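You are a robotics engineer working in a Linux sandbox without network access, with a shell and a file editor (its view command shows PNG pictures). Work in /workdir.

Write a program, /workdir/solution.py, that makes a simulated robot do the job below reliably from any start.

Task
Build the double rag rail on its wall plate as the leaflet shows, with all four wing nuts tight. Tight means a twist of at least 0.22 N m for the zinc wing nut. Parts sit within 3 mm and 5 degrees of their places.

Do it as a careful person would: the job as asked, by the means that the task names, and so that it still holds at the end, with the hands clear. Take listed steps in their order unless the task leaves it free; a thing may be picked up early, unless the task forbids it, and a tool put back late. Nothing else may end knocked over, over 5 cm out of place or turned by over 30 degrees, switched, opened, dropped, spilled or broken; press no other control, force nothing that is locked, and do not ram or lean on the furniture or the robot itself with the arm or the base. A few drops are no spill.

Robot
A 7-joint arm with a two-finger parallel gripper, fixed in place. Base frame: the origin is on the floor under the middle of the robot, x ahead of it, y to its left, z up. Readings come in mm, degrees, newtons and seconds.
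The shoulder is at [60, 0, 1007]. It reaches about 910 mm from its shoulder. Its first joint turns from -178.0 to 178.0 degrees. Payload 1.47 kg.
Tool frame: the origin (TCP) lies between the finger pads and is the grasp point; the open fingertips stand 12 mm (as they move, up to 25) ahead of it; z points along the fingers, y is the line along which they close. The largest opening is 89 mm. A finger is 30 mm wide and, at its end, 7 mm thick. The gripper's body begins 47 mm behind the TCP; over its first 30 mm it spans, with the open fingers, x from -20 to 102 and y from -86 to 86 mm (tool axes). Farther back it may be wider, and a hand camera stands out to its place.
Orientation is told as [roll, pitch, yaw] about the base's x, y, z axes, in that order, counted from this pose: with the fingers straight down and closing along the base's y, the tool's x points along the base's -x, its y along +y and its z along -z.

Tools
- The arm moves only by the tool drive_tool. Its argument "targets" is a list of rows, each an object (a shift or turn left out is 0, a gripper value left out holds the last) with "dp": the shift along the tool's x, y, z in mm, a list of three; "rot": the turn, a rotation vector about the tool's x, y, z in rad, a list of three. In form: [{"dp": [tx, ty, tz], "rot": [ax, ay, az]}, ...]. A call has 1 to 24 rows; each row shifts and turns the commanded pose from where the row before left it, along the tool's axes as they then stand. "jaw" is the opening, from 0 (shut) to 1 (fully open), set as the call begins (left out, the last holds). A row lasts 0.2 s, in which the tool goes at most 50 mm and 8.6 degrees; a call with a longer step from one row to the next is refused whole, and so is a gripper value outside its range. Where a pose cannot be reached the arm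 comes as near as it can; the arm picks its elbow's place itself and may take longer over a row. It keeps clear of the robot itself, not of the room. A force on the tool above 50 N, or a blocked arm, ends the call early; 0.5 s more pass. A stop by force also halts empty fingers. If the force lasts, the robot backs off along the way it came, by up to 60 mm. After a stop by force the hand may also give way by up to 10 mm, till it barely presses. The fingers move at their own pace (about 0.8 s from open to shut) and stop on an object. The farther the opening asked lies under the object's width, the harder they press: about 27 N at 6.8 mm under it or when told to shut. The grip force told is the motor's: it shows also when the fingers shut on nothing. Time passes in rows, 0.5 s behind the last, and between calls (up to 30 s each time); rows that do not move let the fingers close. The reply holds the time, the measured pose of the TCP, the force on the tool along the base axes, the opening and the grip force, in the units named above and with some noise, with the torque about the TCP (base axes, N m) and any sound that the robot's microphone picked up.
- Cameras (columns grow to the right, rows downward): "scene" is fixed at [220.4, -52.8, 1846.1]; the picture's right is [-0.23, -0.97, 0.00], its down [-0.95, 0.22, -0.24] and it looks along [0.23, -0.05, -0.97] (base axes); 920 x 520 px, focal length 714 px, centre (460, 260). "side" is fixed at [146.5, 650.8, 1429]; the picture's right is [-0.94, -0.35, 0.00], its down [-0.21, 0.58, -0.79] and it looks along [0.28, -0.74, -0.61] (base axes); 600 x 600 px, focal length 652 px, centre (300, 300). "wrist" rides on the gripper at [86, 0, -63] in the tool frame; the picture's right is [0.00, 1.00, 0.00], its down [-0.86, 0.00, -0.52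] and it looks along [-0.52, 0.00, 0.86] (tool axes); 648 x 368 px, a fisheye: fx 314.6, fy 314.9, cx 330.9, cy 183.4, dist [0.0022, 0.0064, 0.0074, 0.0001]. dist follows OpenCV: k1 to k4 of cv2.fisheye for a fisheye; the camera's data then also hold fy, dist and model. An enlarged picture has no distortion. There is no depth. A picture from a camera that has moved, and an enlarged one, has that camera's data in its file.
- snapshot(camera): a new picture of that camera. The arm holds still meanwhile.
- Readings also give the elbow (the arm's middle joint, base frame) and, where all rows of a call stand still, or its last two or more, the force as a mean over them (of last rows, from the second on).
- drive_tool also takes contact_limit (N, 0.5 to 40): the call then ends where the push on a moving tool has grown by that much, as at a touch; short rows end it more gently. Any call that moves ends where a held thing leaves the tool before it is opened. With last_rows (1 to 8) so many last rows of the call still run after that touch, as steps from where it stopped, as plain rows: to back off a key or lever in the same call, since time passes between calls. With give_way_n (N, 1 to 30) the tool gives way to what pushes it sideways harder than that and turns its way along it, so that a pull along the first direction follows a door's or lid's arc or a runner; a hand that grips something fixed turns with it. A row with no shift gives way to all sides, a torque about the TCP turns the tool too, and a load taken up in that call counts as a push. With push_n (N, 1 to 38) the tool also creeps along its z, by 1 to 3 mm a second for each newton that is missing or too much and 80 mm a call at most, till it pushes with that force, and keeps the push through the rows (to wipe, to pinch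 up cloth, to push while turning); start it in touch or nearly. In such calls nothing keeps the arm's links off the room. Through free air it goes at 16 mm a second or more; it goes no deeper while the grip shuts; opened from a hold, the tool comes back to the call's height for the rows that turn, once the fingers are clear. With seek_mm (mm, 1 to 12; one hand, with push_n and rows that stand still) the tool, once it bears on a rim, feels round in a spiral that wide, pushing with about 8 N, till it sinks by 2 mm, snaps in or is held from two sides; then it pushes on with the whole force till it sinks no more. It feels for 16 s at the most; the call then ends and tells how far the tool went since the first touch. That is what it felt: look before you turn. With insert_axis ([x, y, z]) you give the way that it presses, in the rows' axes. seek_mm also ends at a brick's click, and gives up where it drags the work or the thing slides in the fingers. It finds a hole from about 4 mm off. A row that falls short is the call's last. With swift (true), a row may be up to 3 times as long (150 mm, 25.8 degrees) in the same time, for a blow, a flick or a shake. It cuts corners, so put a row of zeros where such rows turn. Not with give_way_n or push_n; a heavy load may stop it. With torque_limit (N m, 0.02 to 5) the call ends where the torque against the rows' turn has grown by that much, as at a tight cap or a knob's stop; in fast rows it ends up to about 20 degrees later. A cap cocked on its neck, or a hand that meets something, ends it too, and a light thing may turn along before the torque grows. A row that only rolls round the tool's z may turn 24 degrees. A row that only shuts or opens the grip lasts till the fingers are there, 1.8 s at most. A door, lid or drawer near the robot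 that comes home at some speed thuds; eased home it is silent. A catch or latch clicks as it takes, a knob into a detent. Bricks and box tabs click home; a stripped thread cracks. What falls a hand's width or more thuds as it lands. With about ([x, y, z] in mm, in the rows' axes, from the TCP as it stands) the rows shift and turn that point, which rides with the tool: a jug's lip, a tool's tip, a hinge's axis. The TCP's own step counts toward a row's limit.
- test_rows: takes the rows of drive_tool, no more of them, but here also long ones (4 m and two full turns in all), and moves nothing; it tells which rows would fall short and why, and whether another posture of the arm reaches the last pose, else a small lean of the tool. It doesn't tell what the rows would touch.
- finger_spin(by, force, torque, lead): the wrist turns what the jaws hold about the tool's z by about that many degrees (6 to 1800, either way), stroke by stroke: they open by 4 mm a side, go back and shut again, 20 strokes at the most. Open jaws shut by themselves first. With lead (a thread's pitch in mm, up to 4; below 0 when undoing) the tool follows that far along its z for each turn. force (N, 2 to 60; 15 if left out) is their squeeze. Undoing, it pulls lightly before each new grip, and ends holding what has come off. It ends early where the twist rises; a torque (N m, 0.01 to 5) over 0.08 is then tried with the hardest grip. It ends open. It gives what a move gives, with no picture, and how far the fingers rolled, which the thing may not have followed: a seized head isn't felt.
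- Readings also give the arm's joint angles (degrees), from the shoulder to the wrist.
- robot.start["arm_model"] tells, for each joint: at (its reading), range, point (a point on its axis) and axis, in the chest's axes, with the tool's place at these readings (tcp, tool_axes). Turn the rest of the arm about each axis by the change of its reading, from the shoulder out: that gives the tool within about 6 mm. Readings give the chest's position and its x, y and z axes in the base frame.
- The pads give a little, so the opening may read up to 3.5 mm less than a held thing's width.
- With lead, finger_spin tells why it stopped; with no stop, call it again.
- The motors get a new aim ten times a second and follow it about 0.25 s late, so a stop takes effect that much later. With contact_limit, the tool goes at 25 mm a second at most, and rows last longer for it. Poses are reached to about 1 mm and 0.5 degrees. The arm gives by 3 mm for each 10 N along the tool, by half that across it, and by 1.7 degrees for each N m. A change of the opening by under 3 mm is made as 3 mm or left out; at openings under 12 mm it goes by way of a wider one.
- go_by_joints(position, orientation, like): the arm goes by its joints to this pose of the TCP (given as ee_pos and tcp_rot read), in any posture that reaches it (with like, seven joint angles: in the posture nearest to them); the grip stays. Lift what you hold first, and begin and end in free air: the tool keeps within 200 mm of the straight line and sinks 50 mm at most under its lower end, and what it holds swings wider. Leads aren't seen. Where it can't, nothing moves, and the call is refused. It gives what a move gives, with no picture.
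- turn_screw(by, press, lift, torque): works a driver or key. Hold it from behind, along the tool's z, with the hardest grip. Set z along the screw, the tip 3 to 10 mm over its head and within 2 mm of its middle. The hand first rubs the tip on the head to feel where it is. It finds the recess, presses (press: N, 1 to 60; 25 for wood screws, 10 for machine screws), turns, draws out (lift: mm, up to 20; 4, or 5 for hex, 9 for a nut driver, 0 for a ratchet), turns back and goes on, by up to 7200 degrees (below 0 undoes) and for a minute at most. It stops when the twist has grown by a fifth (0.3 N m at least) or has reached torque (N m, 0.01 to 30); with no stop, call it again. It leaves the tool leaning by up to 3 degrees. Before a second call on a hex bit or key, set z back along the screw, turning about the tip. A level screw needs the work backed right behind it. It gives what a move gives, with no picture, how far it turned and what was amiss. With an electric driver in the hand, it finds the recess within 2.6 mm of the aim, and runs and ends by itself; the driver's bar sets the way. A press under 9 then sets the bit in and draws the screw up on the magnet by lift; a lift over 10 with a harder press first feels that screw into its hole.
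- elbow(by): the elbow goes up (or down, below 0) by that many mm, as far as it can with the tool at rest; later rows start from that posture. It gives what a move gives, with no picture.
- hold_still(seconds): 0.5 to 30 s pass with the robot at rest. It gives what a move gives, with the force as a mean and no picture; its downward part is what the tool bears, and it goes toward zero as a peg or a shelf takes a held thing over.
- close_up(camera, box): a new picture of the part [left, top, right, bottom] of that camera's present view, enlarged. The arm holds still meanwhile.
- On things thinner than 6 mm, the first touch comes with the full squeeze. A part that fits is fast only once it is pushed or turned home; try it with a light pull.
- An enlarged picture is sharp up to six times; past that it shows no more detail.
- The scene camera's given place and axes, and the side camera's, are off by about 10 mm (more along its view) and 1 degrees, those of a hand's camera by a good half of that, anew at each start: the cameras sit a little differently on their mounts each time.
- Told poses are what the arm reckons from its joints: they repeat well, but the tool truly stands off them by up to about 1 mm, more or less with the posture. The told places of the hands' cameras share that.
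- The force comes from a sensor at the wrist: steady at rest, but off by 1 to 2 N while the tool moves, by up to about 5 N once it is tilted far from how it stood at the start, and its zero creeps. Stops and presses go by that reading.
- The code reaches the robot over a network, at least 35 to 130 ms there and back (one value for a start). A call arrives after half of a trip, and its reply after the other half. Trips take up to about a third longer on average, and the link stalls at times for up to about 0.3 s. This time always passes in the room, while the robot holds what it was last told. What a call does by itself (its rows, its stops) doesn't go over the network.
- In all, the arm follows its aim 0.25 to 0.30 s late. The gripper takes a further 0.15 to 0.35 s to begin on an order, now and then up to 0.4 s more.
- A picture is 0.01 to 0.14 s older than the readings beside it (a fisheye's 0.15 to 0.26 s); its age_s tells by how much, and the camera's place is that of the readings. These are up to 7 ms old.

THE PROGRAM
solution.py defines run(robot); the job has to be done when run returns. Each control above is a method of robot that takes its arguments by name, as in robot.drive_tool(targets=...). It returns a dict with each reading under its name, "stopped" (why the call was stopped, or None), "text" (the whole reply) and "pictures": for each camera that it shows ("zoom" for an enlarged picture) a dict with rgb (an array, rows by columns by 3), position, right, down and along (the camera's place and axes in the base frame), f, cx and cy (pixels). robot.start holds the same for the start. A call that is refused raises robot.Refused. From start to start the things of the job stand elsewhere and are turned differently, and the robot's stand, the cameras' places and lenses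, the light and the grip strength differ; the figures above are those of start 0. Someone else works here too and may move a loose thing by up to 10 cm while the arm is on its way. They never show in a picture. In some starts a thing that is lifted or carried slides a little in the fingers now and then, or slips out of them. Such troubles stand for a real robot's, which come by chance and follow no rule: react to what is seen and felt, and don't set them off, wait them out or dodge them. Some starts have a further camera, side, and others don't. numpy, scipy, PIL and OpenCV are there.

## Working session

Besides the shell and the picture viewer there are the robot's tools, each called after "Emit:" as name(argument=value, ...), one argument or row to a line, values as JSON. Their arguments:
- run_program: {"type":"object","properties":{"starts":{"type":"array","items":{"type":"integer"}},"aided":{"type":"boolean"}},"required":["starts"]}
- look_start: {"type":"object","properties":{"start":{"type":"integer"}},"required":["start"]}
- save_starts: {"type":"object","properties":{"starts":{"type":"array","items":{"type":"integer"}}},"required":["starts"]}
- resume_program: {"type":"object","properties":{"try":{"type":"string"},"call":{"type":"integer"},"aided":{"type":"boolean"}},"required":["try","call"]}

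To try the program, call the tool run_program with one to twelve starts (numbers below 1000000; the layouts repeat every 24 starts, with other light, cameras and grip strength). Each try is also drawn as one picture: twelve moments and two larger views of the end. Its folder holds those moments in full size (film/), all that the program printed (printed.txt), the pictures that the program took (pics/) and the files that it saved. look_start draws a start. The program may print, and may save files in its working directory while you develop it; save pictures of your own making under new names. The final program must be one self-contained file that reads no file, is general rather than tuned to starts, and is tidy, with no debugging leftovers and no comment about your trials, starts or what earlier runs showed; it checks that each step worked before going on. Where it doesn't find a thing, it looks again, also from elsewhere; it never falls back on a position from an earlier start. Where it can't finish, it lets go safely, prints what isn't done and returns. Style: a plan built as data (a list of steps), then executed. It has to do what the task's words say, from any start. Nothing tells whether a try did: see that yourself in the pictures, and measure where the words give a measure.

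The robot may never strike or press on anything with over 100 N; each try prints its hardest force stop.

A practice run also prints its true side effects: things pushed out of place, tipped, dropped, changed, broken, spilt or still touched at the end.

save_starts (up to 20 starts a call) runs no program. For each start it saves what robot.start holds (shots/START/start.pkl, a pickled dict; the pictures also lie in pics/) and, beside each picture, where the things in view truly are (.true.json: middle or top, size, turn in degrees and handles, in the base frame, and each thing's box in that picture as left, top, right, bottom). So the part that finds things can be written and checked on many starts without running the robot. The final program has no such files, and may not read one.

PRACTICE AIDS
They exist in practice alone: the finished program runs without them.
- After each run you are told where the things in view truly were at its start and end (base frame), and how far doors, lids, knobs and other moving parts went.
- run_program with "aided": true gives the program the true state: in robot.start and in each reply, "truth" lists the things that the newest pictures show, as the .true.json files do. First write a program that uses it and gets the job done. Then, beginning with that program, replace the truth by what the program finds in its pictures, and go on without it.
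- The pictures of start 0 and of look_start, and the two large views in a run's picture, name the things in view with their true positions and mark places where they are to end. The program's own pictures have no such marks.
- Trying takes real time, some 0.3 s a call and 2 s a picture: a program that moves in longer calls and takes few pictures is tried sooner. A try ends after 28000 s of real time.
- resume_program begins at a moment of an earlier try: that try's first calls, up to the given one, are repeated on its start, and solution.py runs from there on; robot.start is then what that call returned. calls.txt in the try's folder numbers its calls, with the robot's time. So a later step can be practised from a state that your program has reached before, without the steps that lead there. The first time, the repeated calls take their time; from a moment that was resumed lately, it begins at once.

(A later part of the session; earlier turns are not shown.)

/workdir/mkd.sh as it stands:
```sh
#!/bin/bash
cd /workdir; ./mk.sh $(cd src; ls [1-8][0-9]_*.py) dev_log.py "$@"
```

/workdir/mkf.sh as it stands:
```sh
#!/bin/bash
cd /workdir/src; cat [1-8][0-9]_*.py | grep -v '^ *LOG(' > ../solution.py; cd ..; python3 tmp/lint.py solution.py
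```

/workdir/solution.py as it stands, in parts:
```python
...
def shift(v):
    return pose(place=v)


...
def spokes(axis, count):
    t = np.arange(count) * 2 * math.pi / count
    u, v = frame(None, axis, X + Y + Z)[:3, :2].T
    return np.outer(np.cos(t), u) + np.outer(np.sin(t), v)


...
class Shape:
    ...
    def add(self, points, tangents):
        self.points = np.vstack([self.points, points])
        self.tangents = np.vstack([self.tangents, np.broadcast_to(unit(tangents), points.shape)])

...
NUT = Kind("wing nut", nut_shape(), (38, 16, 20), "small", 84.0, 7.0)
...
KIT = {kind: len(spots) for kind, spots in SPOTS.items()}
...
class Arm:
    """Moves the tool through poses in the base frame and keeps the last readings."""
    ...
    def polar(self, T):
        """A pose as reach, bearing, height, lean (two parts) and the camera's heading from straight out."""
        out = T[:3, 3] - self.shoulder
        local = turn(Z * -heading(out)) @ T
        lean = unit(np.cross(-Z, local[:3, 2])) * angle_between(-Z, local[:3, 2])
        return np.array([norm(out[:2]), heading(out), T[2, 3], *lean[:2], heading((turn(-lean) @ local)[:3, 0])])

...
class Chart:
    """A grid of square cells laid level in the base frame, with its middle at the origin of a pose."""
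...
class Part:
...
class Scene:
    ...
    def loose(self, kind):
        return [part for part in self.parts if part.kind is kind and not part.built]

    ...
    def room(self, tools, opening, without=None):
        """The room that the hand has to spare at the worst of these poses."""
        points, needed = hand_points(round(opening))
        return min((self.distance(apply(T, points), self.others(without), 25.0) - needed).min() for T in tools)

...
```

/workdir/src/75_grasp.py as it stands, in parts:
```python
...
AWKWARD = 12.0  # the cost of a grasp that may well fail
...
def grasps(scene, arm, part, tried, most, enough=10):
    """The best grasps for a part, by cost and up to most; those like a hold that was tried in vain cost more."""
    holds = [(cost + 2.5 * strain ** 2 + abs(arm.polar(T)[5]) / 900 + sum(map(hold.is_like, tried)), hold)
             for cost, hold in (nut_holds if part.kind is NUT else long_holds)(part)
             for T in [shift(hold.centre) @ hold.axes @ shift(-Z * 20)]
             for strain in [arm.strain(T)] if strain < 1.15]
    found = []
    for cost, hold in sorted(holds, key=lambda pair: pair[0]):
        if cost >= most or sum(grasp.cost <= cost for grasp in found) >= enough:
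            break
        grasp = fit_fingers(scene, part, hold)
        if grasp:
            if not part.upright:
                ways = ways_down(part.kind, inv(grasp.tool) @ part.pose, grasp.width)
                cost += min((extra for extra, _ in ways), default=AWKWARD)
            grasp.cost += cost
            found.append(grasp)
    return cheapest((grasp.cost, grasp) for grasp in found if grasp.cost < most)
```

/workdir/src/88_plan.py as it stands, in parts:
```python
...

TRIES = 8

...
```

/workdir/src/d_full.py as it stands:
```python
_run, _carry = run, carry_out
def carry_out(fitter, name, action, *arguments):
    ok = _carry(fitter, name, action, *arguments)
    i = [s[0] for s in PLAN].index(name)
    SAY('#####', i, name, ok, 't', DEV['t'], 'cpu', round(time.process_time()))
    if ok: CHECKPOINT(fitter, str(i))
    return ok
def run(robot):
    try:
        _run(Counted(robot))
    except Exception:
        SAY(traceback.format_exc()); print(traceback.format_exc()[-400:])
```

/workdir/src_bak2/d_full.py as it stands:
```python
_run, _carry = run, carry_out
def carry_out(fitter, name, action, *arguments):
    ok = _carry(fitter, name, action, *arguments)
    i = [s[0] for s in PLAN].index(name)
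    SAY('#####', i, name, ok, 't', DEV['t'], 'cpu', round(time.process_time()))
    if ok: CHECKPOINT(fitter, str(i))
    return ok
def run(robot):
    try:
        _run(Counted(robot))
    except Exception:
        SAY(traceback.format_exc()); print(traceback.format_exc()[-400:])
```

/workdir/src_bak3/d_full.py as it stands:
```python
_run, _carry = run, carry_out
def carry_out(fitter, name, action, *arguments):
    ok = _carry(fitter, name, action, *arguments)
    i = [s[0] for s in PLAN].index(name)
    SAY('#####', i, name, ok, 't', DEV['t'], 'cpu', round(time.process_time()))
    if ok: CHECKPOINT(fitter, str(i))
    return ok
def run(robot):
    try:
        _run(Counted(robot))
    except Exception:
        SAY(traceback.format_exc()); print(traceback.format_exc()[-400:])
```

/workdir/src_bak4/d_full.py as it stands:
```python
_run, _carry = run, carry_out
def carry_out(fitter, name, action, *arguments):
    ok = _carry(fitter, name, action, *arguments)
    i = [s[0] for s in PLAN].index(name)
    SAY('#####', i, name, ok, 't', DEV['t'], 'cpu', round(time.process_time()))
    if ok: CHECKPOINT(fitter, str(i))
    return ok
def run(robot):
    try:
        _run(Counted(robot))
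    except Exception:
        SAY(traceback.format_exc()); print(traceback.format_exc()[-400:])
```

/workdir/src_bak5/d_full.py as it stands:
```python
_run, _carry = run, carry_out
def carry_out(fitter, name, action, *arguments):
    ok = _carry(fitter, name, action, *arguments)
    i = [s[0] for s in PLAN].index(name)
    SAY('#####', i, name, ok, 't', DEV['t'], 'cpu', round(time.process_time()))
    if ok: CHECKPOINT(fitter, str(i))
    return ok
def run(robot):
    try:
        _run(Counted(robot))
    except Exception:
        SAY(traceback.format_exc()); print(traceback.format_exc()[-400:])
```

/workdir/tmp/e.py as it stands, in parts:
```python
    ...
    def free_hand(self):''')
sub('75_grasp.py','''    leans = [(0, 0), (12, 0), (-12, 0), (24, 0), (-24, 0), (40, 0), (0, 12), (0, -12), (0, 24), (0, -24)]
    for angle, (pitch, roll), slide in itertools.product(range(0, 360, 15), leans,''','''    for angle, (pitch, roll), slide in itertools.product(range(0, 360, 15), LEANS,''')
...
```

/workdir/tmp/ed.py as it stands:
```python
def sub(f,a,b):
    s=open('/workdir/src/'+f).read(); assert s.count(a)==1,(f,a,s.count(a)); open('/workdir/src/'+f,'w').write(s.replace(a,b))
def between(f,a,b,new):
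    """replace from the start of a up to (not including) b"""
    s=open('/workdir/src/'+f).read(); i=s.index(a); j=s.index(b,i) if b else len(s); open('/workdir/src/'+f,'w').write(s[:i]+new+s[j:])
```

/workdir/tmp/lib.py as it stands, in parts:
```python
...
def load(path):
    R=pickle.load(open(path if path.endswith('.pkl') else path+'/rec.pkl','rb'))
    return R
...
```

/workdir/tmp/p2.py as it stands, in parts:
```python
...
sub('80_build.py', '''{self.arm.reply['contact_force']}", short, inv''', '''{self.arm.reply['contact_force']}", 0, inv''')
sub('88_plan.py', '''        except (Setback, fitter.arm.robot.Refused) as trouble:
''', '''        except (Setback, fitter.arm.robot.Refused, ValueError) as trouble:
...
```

```bash
cd /workdir/tmp; cat > p4.py <<'EOF'
from ed import *
sub('75_grasp.py', '''    """The best grasps for a part, by cost and up to most; those like a hold that was tried in vain cost more."""
''', '''    """The best grasps for a part, by cost and up to most.

    After tries in vain, holds like those cost more, and so do grasps of a nut that leave no room for error.
    """
''')
sub('75_grasp.py', '''            grasp.cost += cost
''', '''            if part.kind is NUT and tried:
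                astray = [shift(way) @ grasp.tool for way in 3 * spokes(Z, 6)]
                cost += 2.5 * len(tried) * (scene.room(astray, grasp.opening, part) < -0.3)
            grasp.cost += cost
''')
sub('88_plan.py', 'TRIES = 8', 'TRIES = 12')
EOF
python3 p4.py; cd ..; ./mkf.sh; cat > tmp/t8.py <<'EOF'
import sys,pickle,types,time; sys.path.insert(0,'/workdir')
from solution import *
np.set_printoptions(precision=1,suppress=True)
K={k.name:k for k in KIT}
for d,tag in (('037_start102',16),('035_start56',16)):
    st=pickle.load(open(f'/workdir/runs/{d}/state_{tag}.pkl','rb'))
    s=Scene(st['board'],st['plate'],[Part(K[n],T,b) for n,T,b in st['parts']],[],Chart(st['chart'],(1200,560),1.5),st['clutter'].astype(np.float32))
    arm=Arm.__new__(Arm); arm.shoulder=np.add(st['start']['chest position'],st['start']['arm_model']['point'][0])
    nut=s.loose(NUT)[0]; tried=[]
    for i in range(5):
        t=time.time(); g=grasps(s,arm,nut,tried,AWKWARD)
        if not g: print('none'); break
        g=g[0]; print(d,i,round(g.cost,1),g.opening.round(),g.bite,arm.polar(g.tool),round(s.room([shift(w)@g.tool for w in 3*spokes(Z,6)],g.opening,nut),1),round(time.time()-t,1)); tried.append(g.hold)
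EOF
python3 tmp/t8.py
```

```text
lines 2181 False
037_start102 0 3.9 49.0 6.25 [476.4   3.3 769.2 -23.1  19.1  50.4] -1.5 3.7
037_start102 1 6.0 49.0 7.0 [468.4   2.4 766.8   0.   -0.   39.3] 1.2 4.1
037_start102 2 6.3 45.0 3.25 [476.3   3.6 771.7 -23.   19.2  38.1] -0.2 4.1
037_start102 3 6.4 49.0 7.0 [ 468.4    2.4  766.8    0.    -0.  -140.7] 1.2 4.1
037_start102 4 6.6 49.0 7.0 [470.6   2.8 768.2  -7.8   6.3  39. ] 1.2 4.1
035_start56 0 5.9 45.0 4.0 [269.4  30.6 770.4   3.1  19.8 -21. ] -2.6 2.1
035_start56 1 6.4 45.0 3.25 [271.1  30.6 771.7   4.7  29.6 -21. ] 0.1 2.3
035_start56 2 7.4 45.0 3.25 [271.1  30.6 771.7   4.7  29.6 -21. ] 0.1 2.3
035_start56 3 8.2 45.0 3.25 [271.1  30.6 771.7   4.7  29.6 159. ] 0.1 2.3
035_start56 4 8.4 45.0 3.25 [271.1  30.6 771.7   4.7  29.6 -21. ] 0.1 2.3
```

```bash
cd /workdir; ./mkd.sh d_full.py; python3 -c "import solution; print('ok')"
```

```text
ok
```

Emit:
run_program(
  starts=[120,122,123,124,127,128,129,130,133,134,138,141],
)

```text
start 120: the program ran to its end; ended at 1791 s after 1281 calls; force stops 0; side effects: none; picture: runs/039_start120/film.png
truly, at the start (base frame, mm): wall plate middle [510.0, -120.0, 791.0], turned -90.0 degrees; spacer block middle [515.0, 90.0, 759.0], turned -90.0 degrees; lower saddle middle [526.0, 182.0, 756.0], turned -85.0 degrees; upper clamp middle [537.0, 274.0, 753.0], turned -165.0 degrees; steel strap middle [378.0, 215.0, 760.0], turned -90.0 degrees; rail bar middle [398.0, -120.0, 760.0], turned -90.0 degrees; spacer block middle [515.0, -454.0, 759.0], turned -90.0 degrees; lower saddle middle [515.0, -330.0, 756.0], turned -90.0 degrees; upper clamp middle [501.0, -392.0, 756.0], turned -113.0 degrees; steel strap middle [378.0, -455.0, 760.0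], turned -90.0 degrees; rail bar middle [318.0, -184.0, 758.0], turned -73.0 degrees; zinc wing nut middle [299.0, 177.0, 750.0], turned 93.0 degrees; zinc wing nut middle [321.0, 27.0, 757.0], turned -35.0 degrees; zinc wing nut middle [571.0, -506.0, 748.0], turned -58.0 degrees; zinc wing nut middle [498.0, -512.0, 748.0], turned 7.0 degrees
truly, at the end (base frame, mm): wall plate middle [508.0, -120.0, 791.0], turned -91.0 degrees; spacer block middle [506.0, -230.0, 780.0], turned -91.0 degrees; lower saddle middle [507.0, -231.0, 797.0], turned -91.0 degrees; upper clamp middle [507.0, -230.0, 812.0], turned 89.0 degrees; steel strap middle [507.0, -230.0, 822.0], turned -91.0 degrees; rail bar middle [488.0, -119.0, 805.0], turned -91.0 degrees; spacer block middle [510.0, -10.0, 780.0], turned -91.0 degrees; lower saddle middle [509.0, -10.0, 797.0], turned -91.0 degrees; upper clamp middle [509.0, -10.0, 812.0], turned -91.0 degrees; steel strap middle [510.0, -10.0, 822.0], turned -91.0 degrees; rail bar middle [528.0, -120.0, 805.0], turned -91.0 degrees; zinc wing nut middle [552.0, -10.0, 834.0], turned -5.0 degrees; zinc wing nut middle [466.0, -9.0, 834.0], turned 3.0 degrees; zinc wing nut middle [549.0, -230.0, 834.0], turned 166.0 degrees; zinc wing nut middle [463.0, -229.0, 834.0], turned 159.0 degrees; rail board middle [450.0, -120.0, 749.0], turned -90.0 degrees
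Could not screw on the far right wing nut: the wing nut slipped out of the fingers.
Could not screw on the far right wing nut: the wing nut slipped out of the fingers.
The rag rail is built, and all four wing nuts are tight.

start 122: the program ran to its end; ended at 2010 s after 1339 calls; force stops 0; side effects: none; picture: runs/039_start122/film.png
truly, at the start (base frame, mm): wall plate middle [460.0, -70.0, 791.0], turned -90.0 degrees; spacer block middle [279.0, 169.0, 759.0], turned -5.0 degrees; lower saddle middle [503.0, 145.0, 756.0], turned -79.0 degrees; upper clamp middle [390.0, 325.0, 747.0], turned 90.0 degrees; steel strap middle [328.0, 265.0, 760.0], turned -90.0 degrees; rail bar middle [348.0, -70.0, 760.0], turned -90.0 degrees; spacer block middle [236.0, -271.0, 755.0], turned -8.0 degrees; lower saddle middle [465.0, -280.0, 756.0], turned -90.0 degrees; upper clamp middle [488.0, -395.0, 756.0], turned -126.0 degrees; steel strap middle [328.0, -405.0, 760.0], turned -90.0 degrees; rail bar middle [290.0, -70.0, 760.0], turned -90.0 degrees; zinc wing nut middle [483.0, 313.0, 751.0], turned -127.0 degrees; zinc wing nut middle [468.0, 252.0, 757.0], turned -42.0 degrees; zinc wing nut middle [544.0, -271.0, 757.0], turned 89.0 degrees; zinc wing nut middle [319.0, -349.0, 757.0], turned 81.0 degrees; rail board middle [400.0, -70.0, 749.0], turned -90.0 degrees
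truly, at the end (base frame, mm): wall plate middle [458.0, -70.0, 791.0], turned -91.0 degrees; spacer block middle [460.0, 40.0, 780.0], turned -91.0 degrees; lower saddle middle [457.0, -180.0, 797.0], turned -91.0 degrees; upper clamp middle [457.0, -181.0, 812.0], turned 89.0 degrees; steel strap middle [460.0, 40.0, 822.0], turned -91.0 degrees; rail bar middle [479.0, -71.0, 805.0], turned 89.0 degrees; spacer block middle [458.0, -181.0, 780.0], turned 89.0 degrees; lower saddle middle [460.0, 39.0, 797.0], turned -91.0 degrees; upper clamp middle [460.0, 40.0, 812.0], turned -91.0 degrees; steel strap middle [457.0, -181.0, 822.0], turned -91.0 degrees; rail bar middle [438.0, -70.0, 805.0], turned -91.0 degrees; zinc wing nut middle [500.0, -181.0, 834.0], turned -17.0 degrees; zinc wing nut middle [502.0, 39.0, 834.0], turned 7.0 degrees; zinc wing nut middle [414.0, -180.0, 834.0], turned 163.0 degrees; zinc wing nut middle [416.0, 40.0, 834.0], turned -165.0 degrees; rag rail leaflet middle [690.0, -59.0, 873.0], turned -91.0 degrees
Could not lay in the far rail bar: the rail bar slipped out of the fingers.
Could not screw on the far right wing nut: the wing nut slipped out of the fingers.
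The rag rail is built, and all four wing nuts are tight.

start 123: the program ran to its end; ended at 1749 s after 1257 calls; force stops 0; side effects: none; picture: runs/039_start123/film.png
truly, at the start (base frame, mm): wall plate middle [563.0, -20.0, 791.0], turned -90.0 degrees; spacer block middle [569.0, 190.0, 759.0], turned -90.0 degrees; lower saddle middle [569.0, 252.0, 756.0], turned -90.0 degrees; upper clamp middle [601.0, 339.0, 756.0], turned -36.0 degrees; steel strap middle [432.0, 316.0, 760.0], turned -90.0 degrees; rail bar middle [451.0, -19.0, 760.0], turned -90.0 degrees; spacer block middle [663.0, -340.0, 757.0], turned -80.0 degrees; lower saddle middle [568.0, -230.0, 756.0], turned -90.0 degrees; upper clamp middle [568.0, -292.0, 756.0], turned -90.0 degrees; steel strap middle [430.0, -354.0, 760.0], turned -90.0 degrees; rail bar middle [345.0, -86.0, 756.0], turned -99.0 degrees; zinc wing nut middle [348.0, 97.0, 749.0], turned -102.0 degrees; zinc wing nut middle [378.0, 177.0, 757.0], turned 36.0 degrees; zinc wing nut middle [569.0, -393.0, 757.0], turned -74.0 degrees; zinc wing nut middle [381.0, -292.0, 757.0], turned 18.0 degrees; rail board middle [503.0, -19.0, 749.0], turned -90.0 degrees
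truly, at the end (base frame, mm): wall plate middle [560.0, -19.0, 791.0], turned -90.0 degrees; spacer block middle [561.0, 91.0, 780.0], turned -90.0 degrees; lower saddle middle [560.0, -129.0, 797.0], turned -91.0 degrees; upper clamp middle [561.0, 90.0, 812.0], turned -90.0 degrees; steel strap middle [560.0, -129.0, 822.0], turned -90.0 degrees; rail bar middle [581.0, -18.0, 805.0], turned -90.0 degrees; spacer block middle [559.0, -128.0, 780.0], turned -90.0 degrees; lower saddle middle [561.0, 90.0, 797.0], turned -90.0 degrees; upper clamp middle [560.0, -130.0, 812.0], turned -90.0 degrees; steel strap middle [560.0, 90.0, 822.0], turned -90.0 degrees; rail bar middle [540.0, -18.0, 805.0], turned -90.0 degrees; zinc wing nut middle [602.0, -129.0, 834.0], turned 173.0 degrees; zinc wing nut middle [604.0, 91.0, 834.0], turned 16.0 degrees; zinc wing nut middle [518.0, 91.0, 834.0], turned -153.0 degrees; zinc wing nut middle [516.0, -129.0, 834.0], turned 173.0 degrees; rail board middle [503.0, -20.0, 749.0], turned -90.0 degrees
Could not put on the right lower saddle: the fingers met something beside the lower saddle.
Could not screw on the near right wing nut: the wing nut is not where it was.
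The rag rail is built, and all four wing nuts are tight.

start 124: the program ran to its end; ended at 1863 s after 1280 calls; force stops 0; side effects: none; picture: runs/039_start124/film.png
truly, at the start (base frame, mm): wall plate middle [445.0, 417.0, 791.0], turned -45.0 degrees; spacer block middle [150.0, 677.0, 757.0], turned 40.0 degrees; lower saddle middle [93.0, 607.0, 753.0], turned -46.0 degrees; upper clamp middle [280.0, 726.0, 754.0], turned -98.0 degrees; steel strap middle [115.0, 561.0, 760.0], turned -45.0 degrees; rail bar middle [366.0, 338.0, 760.0], turned -45.0 degrees; spacer block middle [643.0, 199.0, 759.0], turned 65.0 degrees; lower saddle middle [598.0, 272.0, 756.0], turned -45.0 degrees; upper clamp middle [748.0, 171.0, 752.0], turned -46.0 degrees; steel strap middle [589.0, 87.0, 760.0], turned -45.0 degrees; rail bar middle [325.0, 297.0, 760.0], turned -45.0 degrees; zinc wing nut middle [67.0, 482.0, 748.0], turned -80.0 degrees; zinc wing nut middle [152.0, 447.0, 757.0], turned 172.0 degrees; zinc wing nut middle [448.0, 176.0, 757.0], turned 22.0 degrees; zinc wing nut middle [445.0, 102.0, 748.0], turned 79.0 degrees; rail board middle [403.0, 375.0, 749.0], turned -45.0 degrees
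truly, at the end (base frame, mm): wall plate middle [445.0, 416.0, 791.0], turned -46.0 degrees; spacer block middle [521.0, 338.0, 780.0], turned -46.0 degrees; lower saddle middle [522.0, 338.0, 797.0], turned -45.0 degrees; upper clamp middle [368.0, 494.0, 812.0], turned -46.0 degrees; steel strap middle [522.0, 338.0, 822.0], turned -46.0 degrees; rail bar middle [459.0, 429.0, 805.0], turned -45.0 degrees; spacer block middle [368.0, 496.0, 780.0], turned 134.0 degrees; lower saddle middle [368.0, 494.0, 797.0], turned -45.0 degrees; upper clamp middle [521.0, 338.0, 812.0], turned -46.0 degrees; steel strap middle [369.0, 495.0, 822.0], turned -46.0 degrees; rail bar middle [431.0, 401.0, 805.0], turned -45.0 degrees; zinc wing nut middle [491.0, 308.0, 834.0], turned 45.0 degrees; zinc wing nut middle [337.0, 465.0, 834.0], turned 66.0 degrees; zinc wing nut middle [398.0, 525.0, 834.0], turned -118.0 degrees; zinc wing nut middle [552.0, 368.0, 834.0], turned -134.0 degrees; rag rail leaflet middle [589.0, 584.0, 873.0], turned -43.0 degrees
Could not put on the right lower saddle: the fingers missed the lower saddle.
The rag rail is built, and all four wing nuts are tight.

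start 127: the program ran to its end; ended at 2154 s after 1528 calls; force stops 0; side effects: none; picture: runs/039_start127/film.png
truly, at the start (base frame, mm): wall plate middle [504.0, -169.0, 791.0], turned -92.0 degrees; spacer block middle [514.0, 41.0, 759.0], turned -92.0 degrees; lower saddle middle [299.0, 57.0, 755.0], turned -167.0 degrees; upper clamp middle [497.0, 215.0, 754.0], turned -100.0 degrees; steel strap middle [381.0, 169.0, 760.0], turned -92.0 degrees; rail bar middle [392.0, -166.0, 760.0], turned -92.0 degrees; spacer block middle [534.0, -542.0, 759.0], turned -115.0 degrees; lower saddle middle [503.0, -379.0, 756.0], turned -92.0 degrees; upper clamp middle [468.0, -455.0, 756.0], turned -92.0 degrees; steel strap middle [363.0, -500.0, 760.0], turned -92.0 degrees; rail bar middle [334.0, -164.0, 760.0], turned -92.0 degrees; zinc wing nut middle [409.0, 87.0, 757.0], turned 74.0 degrees; zinc wing nut middle [610.0, 50.0, 750.0], turned -87.0 degrees; zinc wing nut middle [562.0, -459.0, 757.0], turned 121.0 degrees; zinc wing nut middle [314.0, -377.0, 757.0], turned 18.0 degrees; rail board middle [444.0, -167.0, 749.0], turned -92.0 degrees
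truly, at the end (base frame, mm): wall plate middle [503.0, -171.0, 791.0], turned -91.0 degrees; spacer block middle [501.0, -280.0, 780.0], turned -91.0 degrees; lower saddle middle [500.0, -282.0, 797.0], turned 89.0 degrees; upper clamp middle [500.0, -282.0, 812.0], turned -91.0 degrees; steel strap middle [501.0, -282.0, 822.0], turned -91.0 degrees; rail bar middle [522.0, -172.0, 805.0], turned -91.0 degrees; spacer block middle [505.0, -62.0, 780.0], turned -91.0 degrees; lower saddle middle [504.0, -62.0, 797.0], turned -91.0 degrees; upper clamp middle [504.0, -62.0, 812.0], turned -91.0 degrees; steel strap middle [506.0, -62.0, 822.0], turned -91.0 degrees; rail bar middle [482.0, -171.0, 805.0], turned -91.0 degrees; zinc wing nut middle [548.0, -62.0, 834.0], turned 3.0 degrees; zinc wing nut middle [462.0, -60.0, 834.0], turned 2.0 degrees; zinc wing nut middle [457.0, -280.0, 834.0], turned 150.0 degrees; zinc wing nut middle [543.0, -282.0, 834.0], turned -23.0 degrees; rail board middle [444.0, -168.0, 749.0], turned -92.0 degrees
Could not put on the right lower saddle: the arm does not get to its place.
Could not screw on the far left wing nut: the wing nut has rolled.
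Could not screw on the near right wing nut: the wing nut is not where it was.
Could not screw on the near right wing nut: the wing nut is not where it was.
Could not screw on the near right wing nut: the wing nut turned in the fingers.
The rag rail is built, and all four wing nuts are tight.

start 128: the program ran to its end; ended at 2865 s after 1716 calls; force stops 0; side effects: none; picture: runs/039_start128/film.png
truly, at the start (base frame, mm): wall plate middle [510.0, -70.0, 791.0], turned -90.0 degrees; spacer block middle [539.0, 158.0, 759.0], turned 90.0 degrees; lower saddle middle [515.0, 202.0, 756.0], turned -90.0 degrees; upper clamp middle [613.0, 251.0, 747.0], turned -5.0 degrees; steel strap middle [378.0, 265.0, 760.0], turned -90.0 degrees; rail bar middle [398.0, -70.0, 760.0], turned -90.0 degrees; spacer block middle [515.0, -463.0, 756.0], turned -111.0 degrees; lower saddle middle [317.0, -334.0, 756.0], turned 87.0 degrees; upper clamp middle [337.0, -262.0, 756.0], turned 89.0 degrees; steel strap middle [378.0, -405.0, 760.0], turned -90.0 degrees; rail bar middle [340.0, -70.0, 760.0], turned -90.0 degrees; zinc wing nut middle [392.0, 324.0, 748.0], turned -168.0 degrees; zinc wing nut middle [286.0, 133.0, 748.0], turned 111.0 degrees; zinc wing nut middle [607.0, -12.0, 748.0], turned 111.0 degrees; zinc wing nut middle [524.0, -364.0, 757.0], turned -156.0 degrees
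truly, at the end (base frame, mm): wall plate middle [509.0, -69.0, 791.0], turned -90.0 degrees; spacer block middle [511.0, 41.0, 780.0], turned 90.0 degrees; lower saddle middle [509.0, -179.0, 797.0], turned -90.0 degrees; upper clamp middle [509.0, -180.0, 812.0], turned -91.0 degrees; steel strap middle [510.0, -180.0, 822.0], turned -90.0 degrees; rail bar middle [530.0, -71.0, 805.0], turned -90.0 degrees; spacer block middle [510.0, -179.0, 780.0], turned -90.0 degrees; lower saddle middle [510.0, 41.0, 797.0], turned 90.0 degrees; upper clamp middle [510.0, 40.0, 812.0], turned 90.0 degrees; steel strap middle [510.0, 40.0, 822.0], turned -90.0 degrees; rail bar middle [490.0, -69.0, 805.0], turned -90.0 degrees; zinc wing nut middle [553.0, 41.0, 834.0], turned 25.0 degrees; zinc wing nut middle [466.0, -179.0, 834.0], turned -179.0 degrees; zinc wing nut middle [637.0, -181.0, 748.0], turned 119.0 degrees; zinc wing nut middle [467.0, 41.0, 834.0], turned -165.0 degrees; rag rail leaflet middle [745.0, -66.0, 873.0], turned -90.0 degrees
Could not move aside the wing nuts that the rail would shut in: the wing nut is not where it was.
Could not lay in the far rail bar: the rail bar does not lie rightly in its grooves.
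Could not screw on the near left wing nut: the wing nut has rolled.
Could not screw on the near right wing nut: the arm did not get through: stopped in row 5: the held thing left the tool; the commanded pose is now the measured one.
Could not screw on the far right wing nut: there is no way to take the wing nut.
Could not screw on the far right wing nut: there is no way to take the wing nut.
Could not screw on the far right wing nut: there is no way to take the wing nut.
Could not screw on the far right wing nut: there is no way to take the wing nut.
Could not screw on the far right wing nut: there is no way to take the wing nut.
Could not screw on the far right wing nut: there is no way to take the wing nut.
Could not screw on the far right wing nut: there is no way to take the wing nut.
Could not screw on the far right wing nut: there is no way to take the wing nut.
Could not screw on the far right wing nut: there is no way to take the wing nut.
Could not screw on the far right wing nut: there is no way to take the wing nut.
Could not screw on the far right wing nut: there is no way to take the wing nut.
Could not screw on the far right wing nut: there is no way to take the wing nut.
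Not done: screw on the far right wing nut; check that the near left wing nut is still tight; check that the far left wing nut is still tight; check that the near right wing nut is still tight; check that the far right wing nut is still tight.

start 129: the program ran to its end; ended at 2224 s after 1514 calls; force stops 0; side effects: none; picture: runs/039_start129/film.png
truly, at the start (base frame, mm): wall plate middle [410.0, 382.0, 791.0], turned -45.0 degrees; spacer block middle [265.0, 534.0, 759.0], turned -45.0 degrees; lower saddle middle [117.0, 404.0, 756.0], turned 145.0 degrees; upper clamp middle [147.0, 661.0, 755.0], turned -156.0 degrees; steel strap middle [80.0, 525.0, 760.0], turned -45.0 degrees; rail bar middle [331.0, 303.0, 760.0], turned -45.0 degrees; spacer block middle [713.0, 158.0, 759.0], turned 38.0 degrees; lower saddle middle [492.0, 182.0, 756.0], turned 134.0 degrees; upper clamp middle [606.0, 193.0, 756.0], turned -45.0 degrees; steel strap middle [554.0, 52.0, 760.0], turned -45.0 degrees; rail bar middle [290.0, 262.0, 760.0], turned -45.0 degrees; zinc wing nut middle [14.0, 545.0, 748.0], turned 129.0 degrees; zinc wing nut middle [78.0, 592.0, 748.0], turned 25.0 degrees; zinc wing nut middle [634.0, 68.0, 748.0], turned -162.0 degrees; zinc wing nut middle [537.0, 124.0, 757.0], turned -172.0 degrees; rail board middle [368.0, 339.0, 749.0], turned -45.0 degrees
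truly, at the end (base frame, mm): wall plate middle [409.0, 382.0, 791.0], turned -45.0 degrees; spacer block middle [487.0, 305.0, 780.0], turned -45.0 degrees; lower saddle middle [486.0, 305.0, 797.0], turned 135.0 degrees; upper clamp middle [486.0, 304.0, 812.0], turned 134.0 degrees; steel strap middle [486.0, 304.0, 822.0], turned -46.0 degrees; rail bar middle [423.0, 396.0, 805.0], turned -45.0 degrees; spacer block middle [332.0, 461.0, 780.0], turned 135.0 degrees; lower saddle middle [331.0, 460.0, 797.0], turned 135.0 degrees; upper clamp middle [331.0, 460.0, 812.0], turned -46.0 degrees; steel strap middle [331.0, 460.0, 822.0], turned -46.0 degrees; rail bar middle [394.0, 368.0, 805.0], turned -45.0 degrees; zinc wing nut middle [517.0, 334.0, 834.0], turned 48.0 degrees; zinc wing nut middle [456.0, 274.0, 834.0], turned 26.0 degrees; zinc wing nut middle [362.0, 491.0, 834.0], turned -112.0 degrees; zinc wing nut middle [301.0, 430.0, 834.0], turned -108.0 degrees; rail board middle [368.0, 340.0, 749.0], turned -45.0 degrees
Could not put on the right lower saddle: the arm did not get through: stopped in row 7: the held thing left the tool; the commanded pose is now the measured one.
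Could not lay in the far rail bar: the rail bar slipped out of the fingers.
Could not lay in the far rail bar: the rail bar slipped out of the fingers.
Could not screw on the far left wing nut: the arm did not get through: stopped in row 6: the held thing left the tool; the commanded pose is now the measured one.
The rag rail is built, and all four wing nuts are tight.

start 130: the program ran to its end; ended at 1908 s after 1276 calls; force stops 0; side effects: none; picture: runs/039_start130/film.png
truly, at the start (base frame, mm): wall plate middle [465.0, 396.0, 791.0], turned 138.0 degrees; spacer block middle [167.0, 630.0, 759.0], turned -141.0 degrees; lower saddle middle [287.0, 683.0, 756.0], turned 13.0 degrees; upper clamp middle [146.0, 487.0, 756.0], turned -35.0 degrees; steel strap middle [113.0, 555.0, 760.0], turned -45.0 degrees; rail bar middle [269.0, 250.0, 751.0], turned 134.0 degrees; spacer block middle [740.0, 142.0, 753.0], turned 166.0 degrees; lower saddle middle [593.0, 264.0, 756.0], turned -45.0 degrees; upper clamp middle [606.0, 214.0, 756.0], turned 136.0 degrees; steel strap middle [584.0, 79.0, 760.0], turned -45.0 degrees; rail bar middle [321.0, 290.0, 760.0], turned -45.0 degrees; zinc wing nut middle [357.0, 343.0, 757.0], turned -17.0 degrees; zinc wing nut middle [50.0, 566.0, 748.0], turned -147.0 degrees; zinc wing nut middle [404.0, 304.0, 757.0], turned -7.0 degrees; zinc wing nut middle [500.0, 51.0, 750.0], turned 132.0 degrees; rail board middle [399.0, 367.0, 749.0], turned -45.0 degrees
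truly, at the end (base frame, mm): wall plate middle [465.0, 394.0, 791.0], turned 138.0 degrees; spacer block middle [384.0, 468.0, 780.0], turned 138.0 degrees; lower saddle middle [383.0, 468.0, 797.0], turned -42.0 degrees; upper clamp middle [547.0, 319.0, 812.0], turned -42.0 degrees; steel strap middle [384.0, 469.0, 822.0], turned -42.0 degrees; rail bar middle [452.0, 379.0, 805.0], turned -42.0 degrees; spacer block middle [547.0, 320.0, 780.0], turned 138.0 degrees; lower saddle middle [547.0, 320.0, 797.0], turned -42.0 degrees; upper clamp middle [383.0, 468.0, 812.0], turned 138.0 degrees; steel strap middle [547.0, 320.0, 822.0], turned -42.0 degrees; rail bar middle [478.0, 409.0, 805.0], turned 138.0 degrees; zinc wing nut middle [355.0, 436.0, 834.0], turned 63.0 degrees; zinc wing nut middle [575.0, 352.0, 834.0], turned 49.0 degrees; zinc wing nut middle [412.0, 500.0, 834.0], turned -121.0 degrees; zinc wing nut middle [518.0, 288.0, 834.0], turned -159.0 degrees; rail board middle [400.0, 367.0, 749.0], turned -45.0 degrees
Could not put on the right steel strap: the steel strap slipped out of the fingers.
The rag rail is built, and all four wing nuts are tight.

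start 133: the program ran to its end; ended at 2068 s after 1375 calls; force stops 0; side effects: none; picture: runs/039_start133/film.png
truly, at the start (base frame, mm): wall plate middle [510.0, -70.0, 791.0], turned -90.0 degrees; spacer block middle [515.0, 140.0, 759.0], turned -90.0 degrees; lower saddle middle [437.0, 214.0, 756.0], turned 78.0 degrees; upper clamp middle [301.0, 171.0, 756.0], turned 131.0 degrees; steel strap middle [378.0, 265.0, 760.0], turned -90.0 degrees; rail bar middle [291.0, -45.0, 756.0], turned 84.0 degrees; spacer block middle [549.0, -450.0, 758.0], turned 75.0 degrees; lower saddle middle [515.0, -280.0, 756.0], turned -90.0 degrees; upper clamp middle [515.0, -342.0, 756.0], turned -90.0 degrees; steel strap middle [378.0, -405.0, 760.0], turned -90.0 degrees; rail bar middle [340.0, -70.0, 760.0], turned -90.0 degrees; zinc wing nut middle [602.0, 171.0, 748.0], turned -103.0 degrees; zinc wing nut middle [411.0, 16.0, 757.0], turned 58.0 degrees; zinc wing nut middle [335.0, -363.0, 757.0], turned -167.0 degrees; zinc wing nut middle [357.0, -460.0, 748.0], turned 169.0 degrees; rail board middle [450.0, -70.0, 749.0], turned -90.0 degrees
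truly, at the end (base frame, mm): wall plate middle [506.0, -70.0, 791.0], turned -91.0 degrees; spacer block middle [508.0, 40.0, 780.0], turned -90.0 degrees; lower saddle middle [505.0, -179.0, 797.0], turned 90.0 degrees; upper clamp middle [505.0, -180.0, 812.0], turned 90.0 degrees; steel strap middle [508.0, 41.0, 822.0], turned -90.0 degrees; rail bar middle [486.0, -69.0, 805.0], turned 90.0 degrees; spacer block middle [505.0, -180.0, 780.0], turned 90.0 degrees; lower saddle middle [506.0, 41.0, 797.0], turned -91.0 degrees; upper clamp middle [507.0, 41.0, 812.0], turned -90.0 degrees; steel strap middle [504.0, -180.0, 822.0], turned -91.0 degrees; rail bar middle [526.0, -70.0, 805.0], turned -90.0 degrees; zinc wing nut middle [548.0, -180.0, 834.0], turned -34.0 degrees; zinc wing nut middle [550.0, 40.0, 834.0], turned 11.0 degrees; zinc wing nut middle [464.0, 41.0, 834.0], turned -164.0 degrees; zinc wing nut middle [462.0, -179.0, 834.0], turned -13.0 degrees; rail board middle [450.0, -70.0, 749.0], turned -90.0 degrees
Could not put on the left spacer block: the arm did not get through: stopped in row 4: the held thing left the tool; the commanded pose is now the measured one.
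The rag rail is built, and all four wing nuts are tight.

start 134: the program ran to its end; ended at 1879 s after 1303 calls; force stops 0; side effects: none; picture: runs/039_start134/film.png
truly, at the start (base frame, mm): wall plate middle [445.0, 344.0, 791.0], turned -47.0 degrees; spacer block middle [244.0, 647.0, 759.0], turned -37.0 degrees; lower saddle middle [313.0, 621.0, 755.0], turned -26.0 degrees; upper clamp middle [151.0, 605.0, 753.0], turned -137.0 degrees; steel strap middle [119.0, 497.0, 760.0], turned -47.0 degrees; rail bar middle [364.0, 267.0, 760.0], turned -47.0 degrees; spacer block middle [692.0, 40.0, 757.0], turned -139.0 degrees; lower saddle middle [600.0, 174.0, 756.0], turned 131.0 degrees; upper clamp middle [636.0, 150.0, 756.0], turned -47.0 degrees; steel strap middle [580.0, 10.0, 760.0], turned -47.0 degrees; rail bar middle [322.0, 227.0, 760.0], turned -47.0 degrees; zinc wing nut middle [151.0, 404.0, 757.0], turned 75.0 degrees; zinc wing nut middle [115.0, 375.0, 748.0], turned -38.0 degrees; zinc wing nut middle [447.0, 103.0, 757.0], turned 120.0 degrees; zinc wing nut middle [433.0, 63.0, 757.0], turned 151.0 degrees; rail board middle [402.0, 303.0, 749.0], turned -47.0 degrees
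truly, at the end (base frame, mm): wall plate middle [445.0, 342.0, 791.0], turned -47.0 degrees; spacer block middle [521.0, 263.0, 780.0], turned -47.0 degrees; lower saddle middle [521.0, 262.0, 797.0], turned -47.0 degrees; upper clamp middle [521.0, 262.0, 812.0], turned 133.0 degrees; steel strap middle [371.0, 423.0, 822.0], turned -47.0 degrees; rail bar middle [461.0, 355.0, 805.0], turned -47.0 degrees; spacer block middle [370.0, 423.0, 780.0], turned -47.0 degrees; lower saddle middle [370.0, 423.0, 797.0], turned 134.0 degrees; upper clamp middle [371.0, 422.0, 812.0], turned -47.0 degrees; steel strap middle [521.0, 262.0, 822.0], turned -47.0 degrees; rail bar middle [431.0, 329.0, 805.0], turned -47.0 degrees; zinc wing nut middle [401.0, 452.0, 834.0], turned -118.0 degrees; zinc wing nut middle [552.0, 292.0, 834.0], turned 35.0 degrees; zinc wing nut middle [489.0, 233.0, 834.0], turned -147.0 degrees; zinc wing nut middle [338.0, 393.0, 834.0], turned -136.0 degrees; rag rail leaflet middle [630.0, 510.0, 873.0], turned -50.0 degrees
Could not screw on the near left wing nut: the wing nut turned in the fingers.
Could not screw on the near left wing nut: there is no place to set the wing nut down.
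The rag rail is built, and all four wing nuts are tight.

start 138: the program ran to its end; ended at 1884 s after 1255 calls; force stops 0; side effects: none; picture: runs/039_start138/film.png
truly, at the start (base frame, mm): wall plate middle [456.0, -194.0, 791.0], turned -93.0 degrees; spacer block middle [480.0, 56.0, 759.0], turned -91.0 degrees; lower saddle middle [482.0, 118.0, 756.0], turned -91.0 degrees; upper clamp middle [472.0, 192.0, 756.0], turned 52.0 degrees; steel strap middle [347.0, 184.0, 760.0], turned -91.0 degrees; rail bar middle [358.0, -151.0, 760.0], turned -91.0 degrees; spacer block middle [502.0, -533.0, 759.0], turned -60.0 degrees; lower saddle middle [460.0, -383.0, 756.0], turned -88.0 degrees; upper clamp middle [469.0, -426.0, 756.0], turned -91.0 degrees; steel strap middle [330.0, -486.0, 760.0], turned -91.0 degrees; rail bar middle [297.0, -119.0, 760.0], turned -93.0 degrees; zinc wing nut middle [259.0, 104.0, 748.0], turned 84.0 degrees; zinc wing nut middle [479.0, 0.0, 757.0], turned -3.0 degrees; zinc wing nut middle [240.0, -331.0, 748.0], turned 96.0 degrees; zinc wing nut middle [249.0, -422.0, 750.0], turned 61.0 degrees
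truly, at the end (base frame, mm): wall plate middle [454.0, -193.0, 791.0], turned -93.0 degrees; spacer block middle [448.0, -303.0, 780.0], turned -93.0 degrees; lower saddle middle [447.0, -303.0, 797.0], turned -94.0 degrees; upper clamp middle [461.0, -83.0, 812.0], turned 86.0 degrees; steel strap middle [446.0, -303.0, 822.0], turned 87.0 degrees; rail bar middle [434.0, -193.0, 805.0], turned -93.0 degrees; spacer block middle [461.0, -82.0, 780.0], turned -93.0 degrees; lower saddle middle [460.0, -84.0, 797.0], turned -94.0 degrees; upper clamp middle [448.0, -303.0, 812.0], turned -92.0 degrees; steel strap middle [461.0, -84.0, 822.0], turned -93.0 degrees; rail bar middle [474.0, -195.0, 805.0], turned -93.0 degrees; zinc wing nut middle [490.0, -305.0, 834.0], turned -23.0 degrees; zinc wing nut middle [503.0, -85.0, 834.0], turned -6.0 degrees; zinc wing nut middle [404.0, -300.0, 834.0], turned 146.0 degrees; zinc wing nut middle [417.0, -81.0, 834.0], turned 87.0 degrees; rail board middle [411.0, -153.0, 749.0], turned -91.0 degrees
Could not put on the right steel strap: the steel strap slipped out of the fingers.
The rag rail is built, and all four wing nuts are tight.

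start 141: the program ran to its end; ended at 1854 s after 1273 calls; force stops 0; side effects: none; picture: runs/039_start141/film.png
truly, at the start (base frame, mm): wall plate middle [389.0, 401.0, 791.0], turned 131.0 degrees; spacer block middle [121.0, 350.0, 758.0], turned 30.0 degrees; lower saddle middle [188.0, 532.0, 756.0], turned -153.0 degrees; upper clamp middle [214.0, 641.0, 756.0], turned -13.0 degrees; steel strap middle [84.0, 498.0, 760.0], turned -45.0 degrees; rail bar middle [334.0, 274.0, 760.0], turned -45.0 degrees; spacer block middle [706.0, 119.0, 759.0], turned 176.0 degrees; lower saddle middle [565.0, 208.0, 756.0], turned -45.0 degrees; upper clamp middle [609.0, 164.0, 756.0], turned -45.0 degrees; steel strap middle [557.0, 23.0, 760.0], turned -45.0 degrees; rail bar middle [293.0, 233.0, 760.0], turned -45.0 degrees; zinc wing nut middle [173.0, 378.0, 757.0], turned -122.0 degrees; zinc wing nut middle [276.0, 572.0, 757.0], turned 104.0 degrees; zinc wing nut middle [584.0, 295.0, 757.0], turned -60.0 degrees; zinc wing nut middle [446.0, 32.0, 757.0], turned -147.0 degrees; rail board middle [371.0, 311.0, 749.0], turned -45.0 degrees
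truly, at the end (base frame, mm): wall plate middle [386.0, 399.0, 791.0], turned 131.0 degrees; spacer block middle [315.0, 483.0, 780.0], turned -49.0 degrees; lower saddle middle [458.0, 316.0, 797.0], turned 131.0 degrees; upper clamp middle [314.0, 483.0, 812.0], turned -49.0 degrees; steel strap middle [458.0, 316.0, 822.0], turned -50.0 degrees; rail bar middle [401.0, 412.0, 805.0], turned -49.0 degrees; spacer block middle [457.0, 315.0, 780.0], turned 131.0 degrees; lower saddle middle [314.0, 482.0, 797.0], turned -49.0 degrees; upper clamp middle [458.0, 315.0, 812.0], turned -50.0 degrees; steel strap middle [315.0, 483.0, 822.0], turned -49.0 degrees; rail bar middle [371.0, 385.0, 805.0], turned -49.0 degrees; zinc wing nut middle [425.0, 288.0, 834.0], turned 50.0 degrees; zinc wing nut middle [490.0, 344.0, 834.0], turned 44.0 degrees; zinc wing nut middle [347.0, 511.0, 834.0], turned -130.0 degrees; zinc wing nut middle [282.0, 455.0, 834.0], turned -91.0 degrees; rail board middle [371.0, 311.0, 749.0], turned -45.0 degrees
The rag rail is built, and all four wing nuts are tight.
```

```bash
cd /workdir; f=runs/039_start128/log.txt; n=$(grep -n "held thing left" $f | head -1 | cut -d: -f1); sed -n "$((n-6)),$((n+9))p" $f | sed 's/0.00 \[0. 0. 0.\] \[0. 0. 0.\]//; s/ | ft_torque.*//' | cut -c1-170; echo ...; l=$(grep -n "checkpoint 16 " $f | cut -d: -f1); sed -n "$l,+8p" $f | sed 's/0.00 \[0. 0. 0.\] \[0. 0. 0.\]//' | cut -c1-150; ls runs/039_start128/film | tail -3
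```

```text
166 c831 t1214 grasp open 45 width 37 bite 4.0 polar [579. -37. 774.   0.  -0. 152.] 0.00 [-12.5  -0.   16.6] [-56.3  76.7 -56.3]
167 c835 t1235 hover wing nut 0.65 [ 525.9 -362.4  757. ] [   7.8 -109.5 -103.4] moved [0.3 0.2 0. ] [ 0.7 -0.5  0.4]
   call 840 drive_tool {'contact_limit': np.float64(3.5)} t: 1244.1 | ee_pos: [520.5, -350.7, 772.7] | tcp_rot: [0.0, -0.1, -65.5] | contact_force: [0.6, -0.4, 0.1]
168 c842 t1247 shut width 37.2 force 26.9 [-0.6, -0.1, 3.7] 0.00 [-11.7   0.5  16.6] [-56.9  77.  -56.9]
169 c846 t1252 held wing nut 0.59 [-12.8  -0.1  16.7] [-56.3  77.4 -56.9] moved [-1.1 -0.6  0.1] [ 0.5 -0.  -0.4]
170 c847 t1252 berth [447. -40. 779.  67. -18.  74.] 0.00 [ 409.7 -283.2  760.7] [ 15.4  21.1 140.2]
   call 855 drive_tool {'contact_limit': np.float64(7.685768659367764)} t: 1265.5 | ee_pos: [400.9, -289.9, 775.9] | tcp_rot: [-2.6, 69.6, -148.0] | contact_force: [0.5, 
171 c855 t1266 short  -2.62 [ 409.9 -283.3  758.1] [ 15.6  20.9 140.1]
172 c866 t1279 examine wing nut 0.17 [ 404.1 -292.6  767. ] [-113.3    2.1  -97.1]
173 c874 t1291 examine wing nut 0.45 [ 389.9 -296.2  758.8] [-1.8  1.1 35. ]
174 c875 t1291 grasp open 28 width 16 bite 7.0 polar [443. -42. 776.  -2.  -1.  77.] 0.00 [-0.   0.  17.5] [-180.   -0.   -0.]
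175 c879 t1308 hover wing nut 0.57 [ 390.4 -296.   758.9] [-0.8  0.7 34.6] moved [0.4 0.1 0. ] [ 1.  -0.1 -0.4]
176 c883 t1316 shut width 16.0 force 27.5 [0.4, 0.1, 0.0] 0.00 [ 0.5 -0.1 16.1] [-179.2   -0.5    1. ]
177 c887 t1321 held wing nut 0.61 [-0.1  0.1 16.1] [-178.9   -1.     1.2] moved [-0.7  0.2  0. ] [0.3 0.2 0.3]
178 c890 t1325 held wing nut 0.62 [-0.1  0.1 16.1] [-178.9   -0.9    1.5] moved [ 0.1  0.  -0.1] [-0.1  0.1 -0. ]
179 c891 t1325 plate  0.81 [510.7 -70.1 749.5] [  0.1  -0.1 -89.8] moved [-0.2  0.1  0.1] [0.1 0.  0. ]
...
== checkpoint 16 call 1341
308 c1341 t2048 !!! screw on the far right wing nut: there is no way to take the wing nut 
309 c1364 t2103 plate  0.74 [509.5 -69.7 749.3] [  0.   -0.1 -90. ] moved [ 0.5 -0.4 -0.2] [-0.   0.  -0.1]
310 c1364 t2103 !!! screw on the far right wing nut: there is no way to take the wing nut 
311 c1366 t2134 twisted [151.1, 15.7, -145.9, 140.4, 11.9, 38.3, -3.7] 0.00 [498.6  41.  938.1] [178.4   0.9  23.3]
312 c1368 t2140 untwisted [5.6, 19.2, -0.3, 67.0, -0.1, 93.7, 4.9] 0.00 [ 616.8   51.8 1119.2] [179.8   0.6   0.2]
313 c1389 t2161 plate  0.75 [509.7 -69.5 749.6] [  0.1  -0.1 -90.1] moved [0.2 0.2 0.3] [ 0. -0. -0.]
314 c1397 t2170 examine wing nut 0.42 [ 637.7 -180.6  748.7] [32.  88.6 80.1]
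315 c1405 t2186 examine wing nut 0.39 [ 637.5 -180.6  748.5] [-85.1  31.8 -63.3]
09_1783s.png
10_2321s.png
11_2865s.png
```

```bash
cd /workdir; python3 - <<'E'
import cv2,glob,numpy as np
f=sorted(glob.glob('runs/039_start128/film/*.png'))[-1]; im=cv2.imread(f); print(im.shape)
s=900/im.shape[1]; cv2.imwrite('tmp/a.png',cv2.resize(im,None,fx=s,fy=s,interpolation=cv2.INTER_AREA))
E
```

```text
(400, 640, 3)
```

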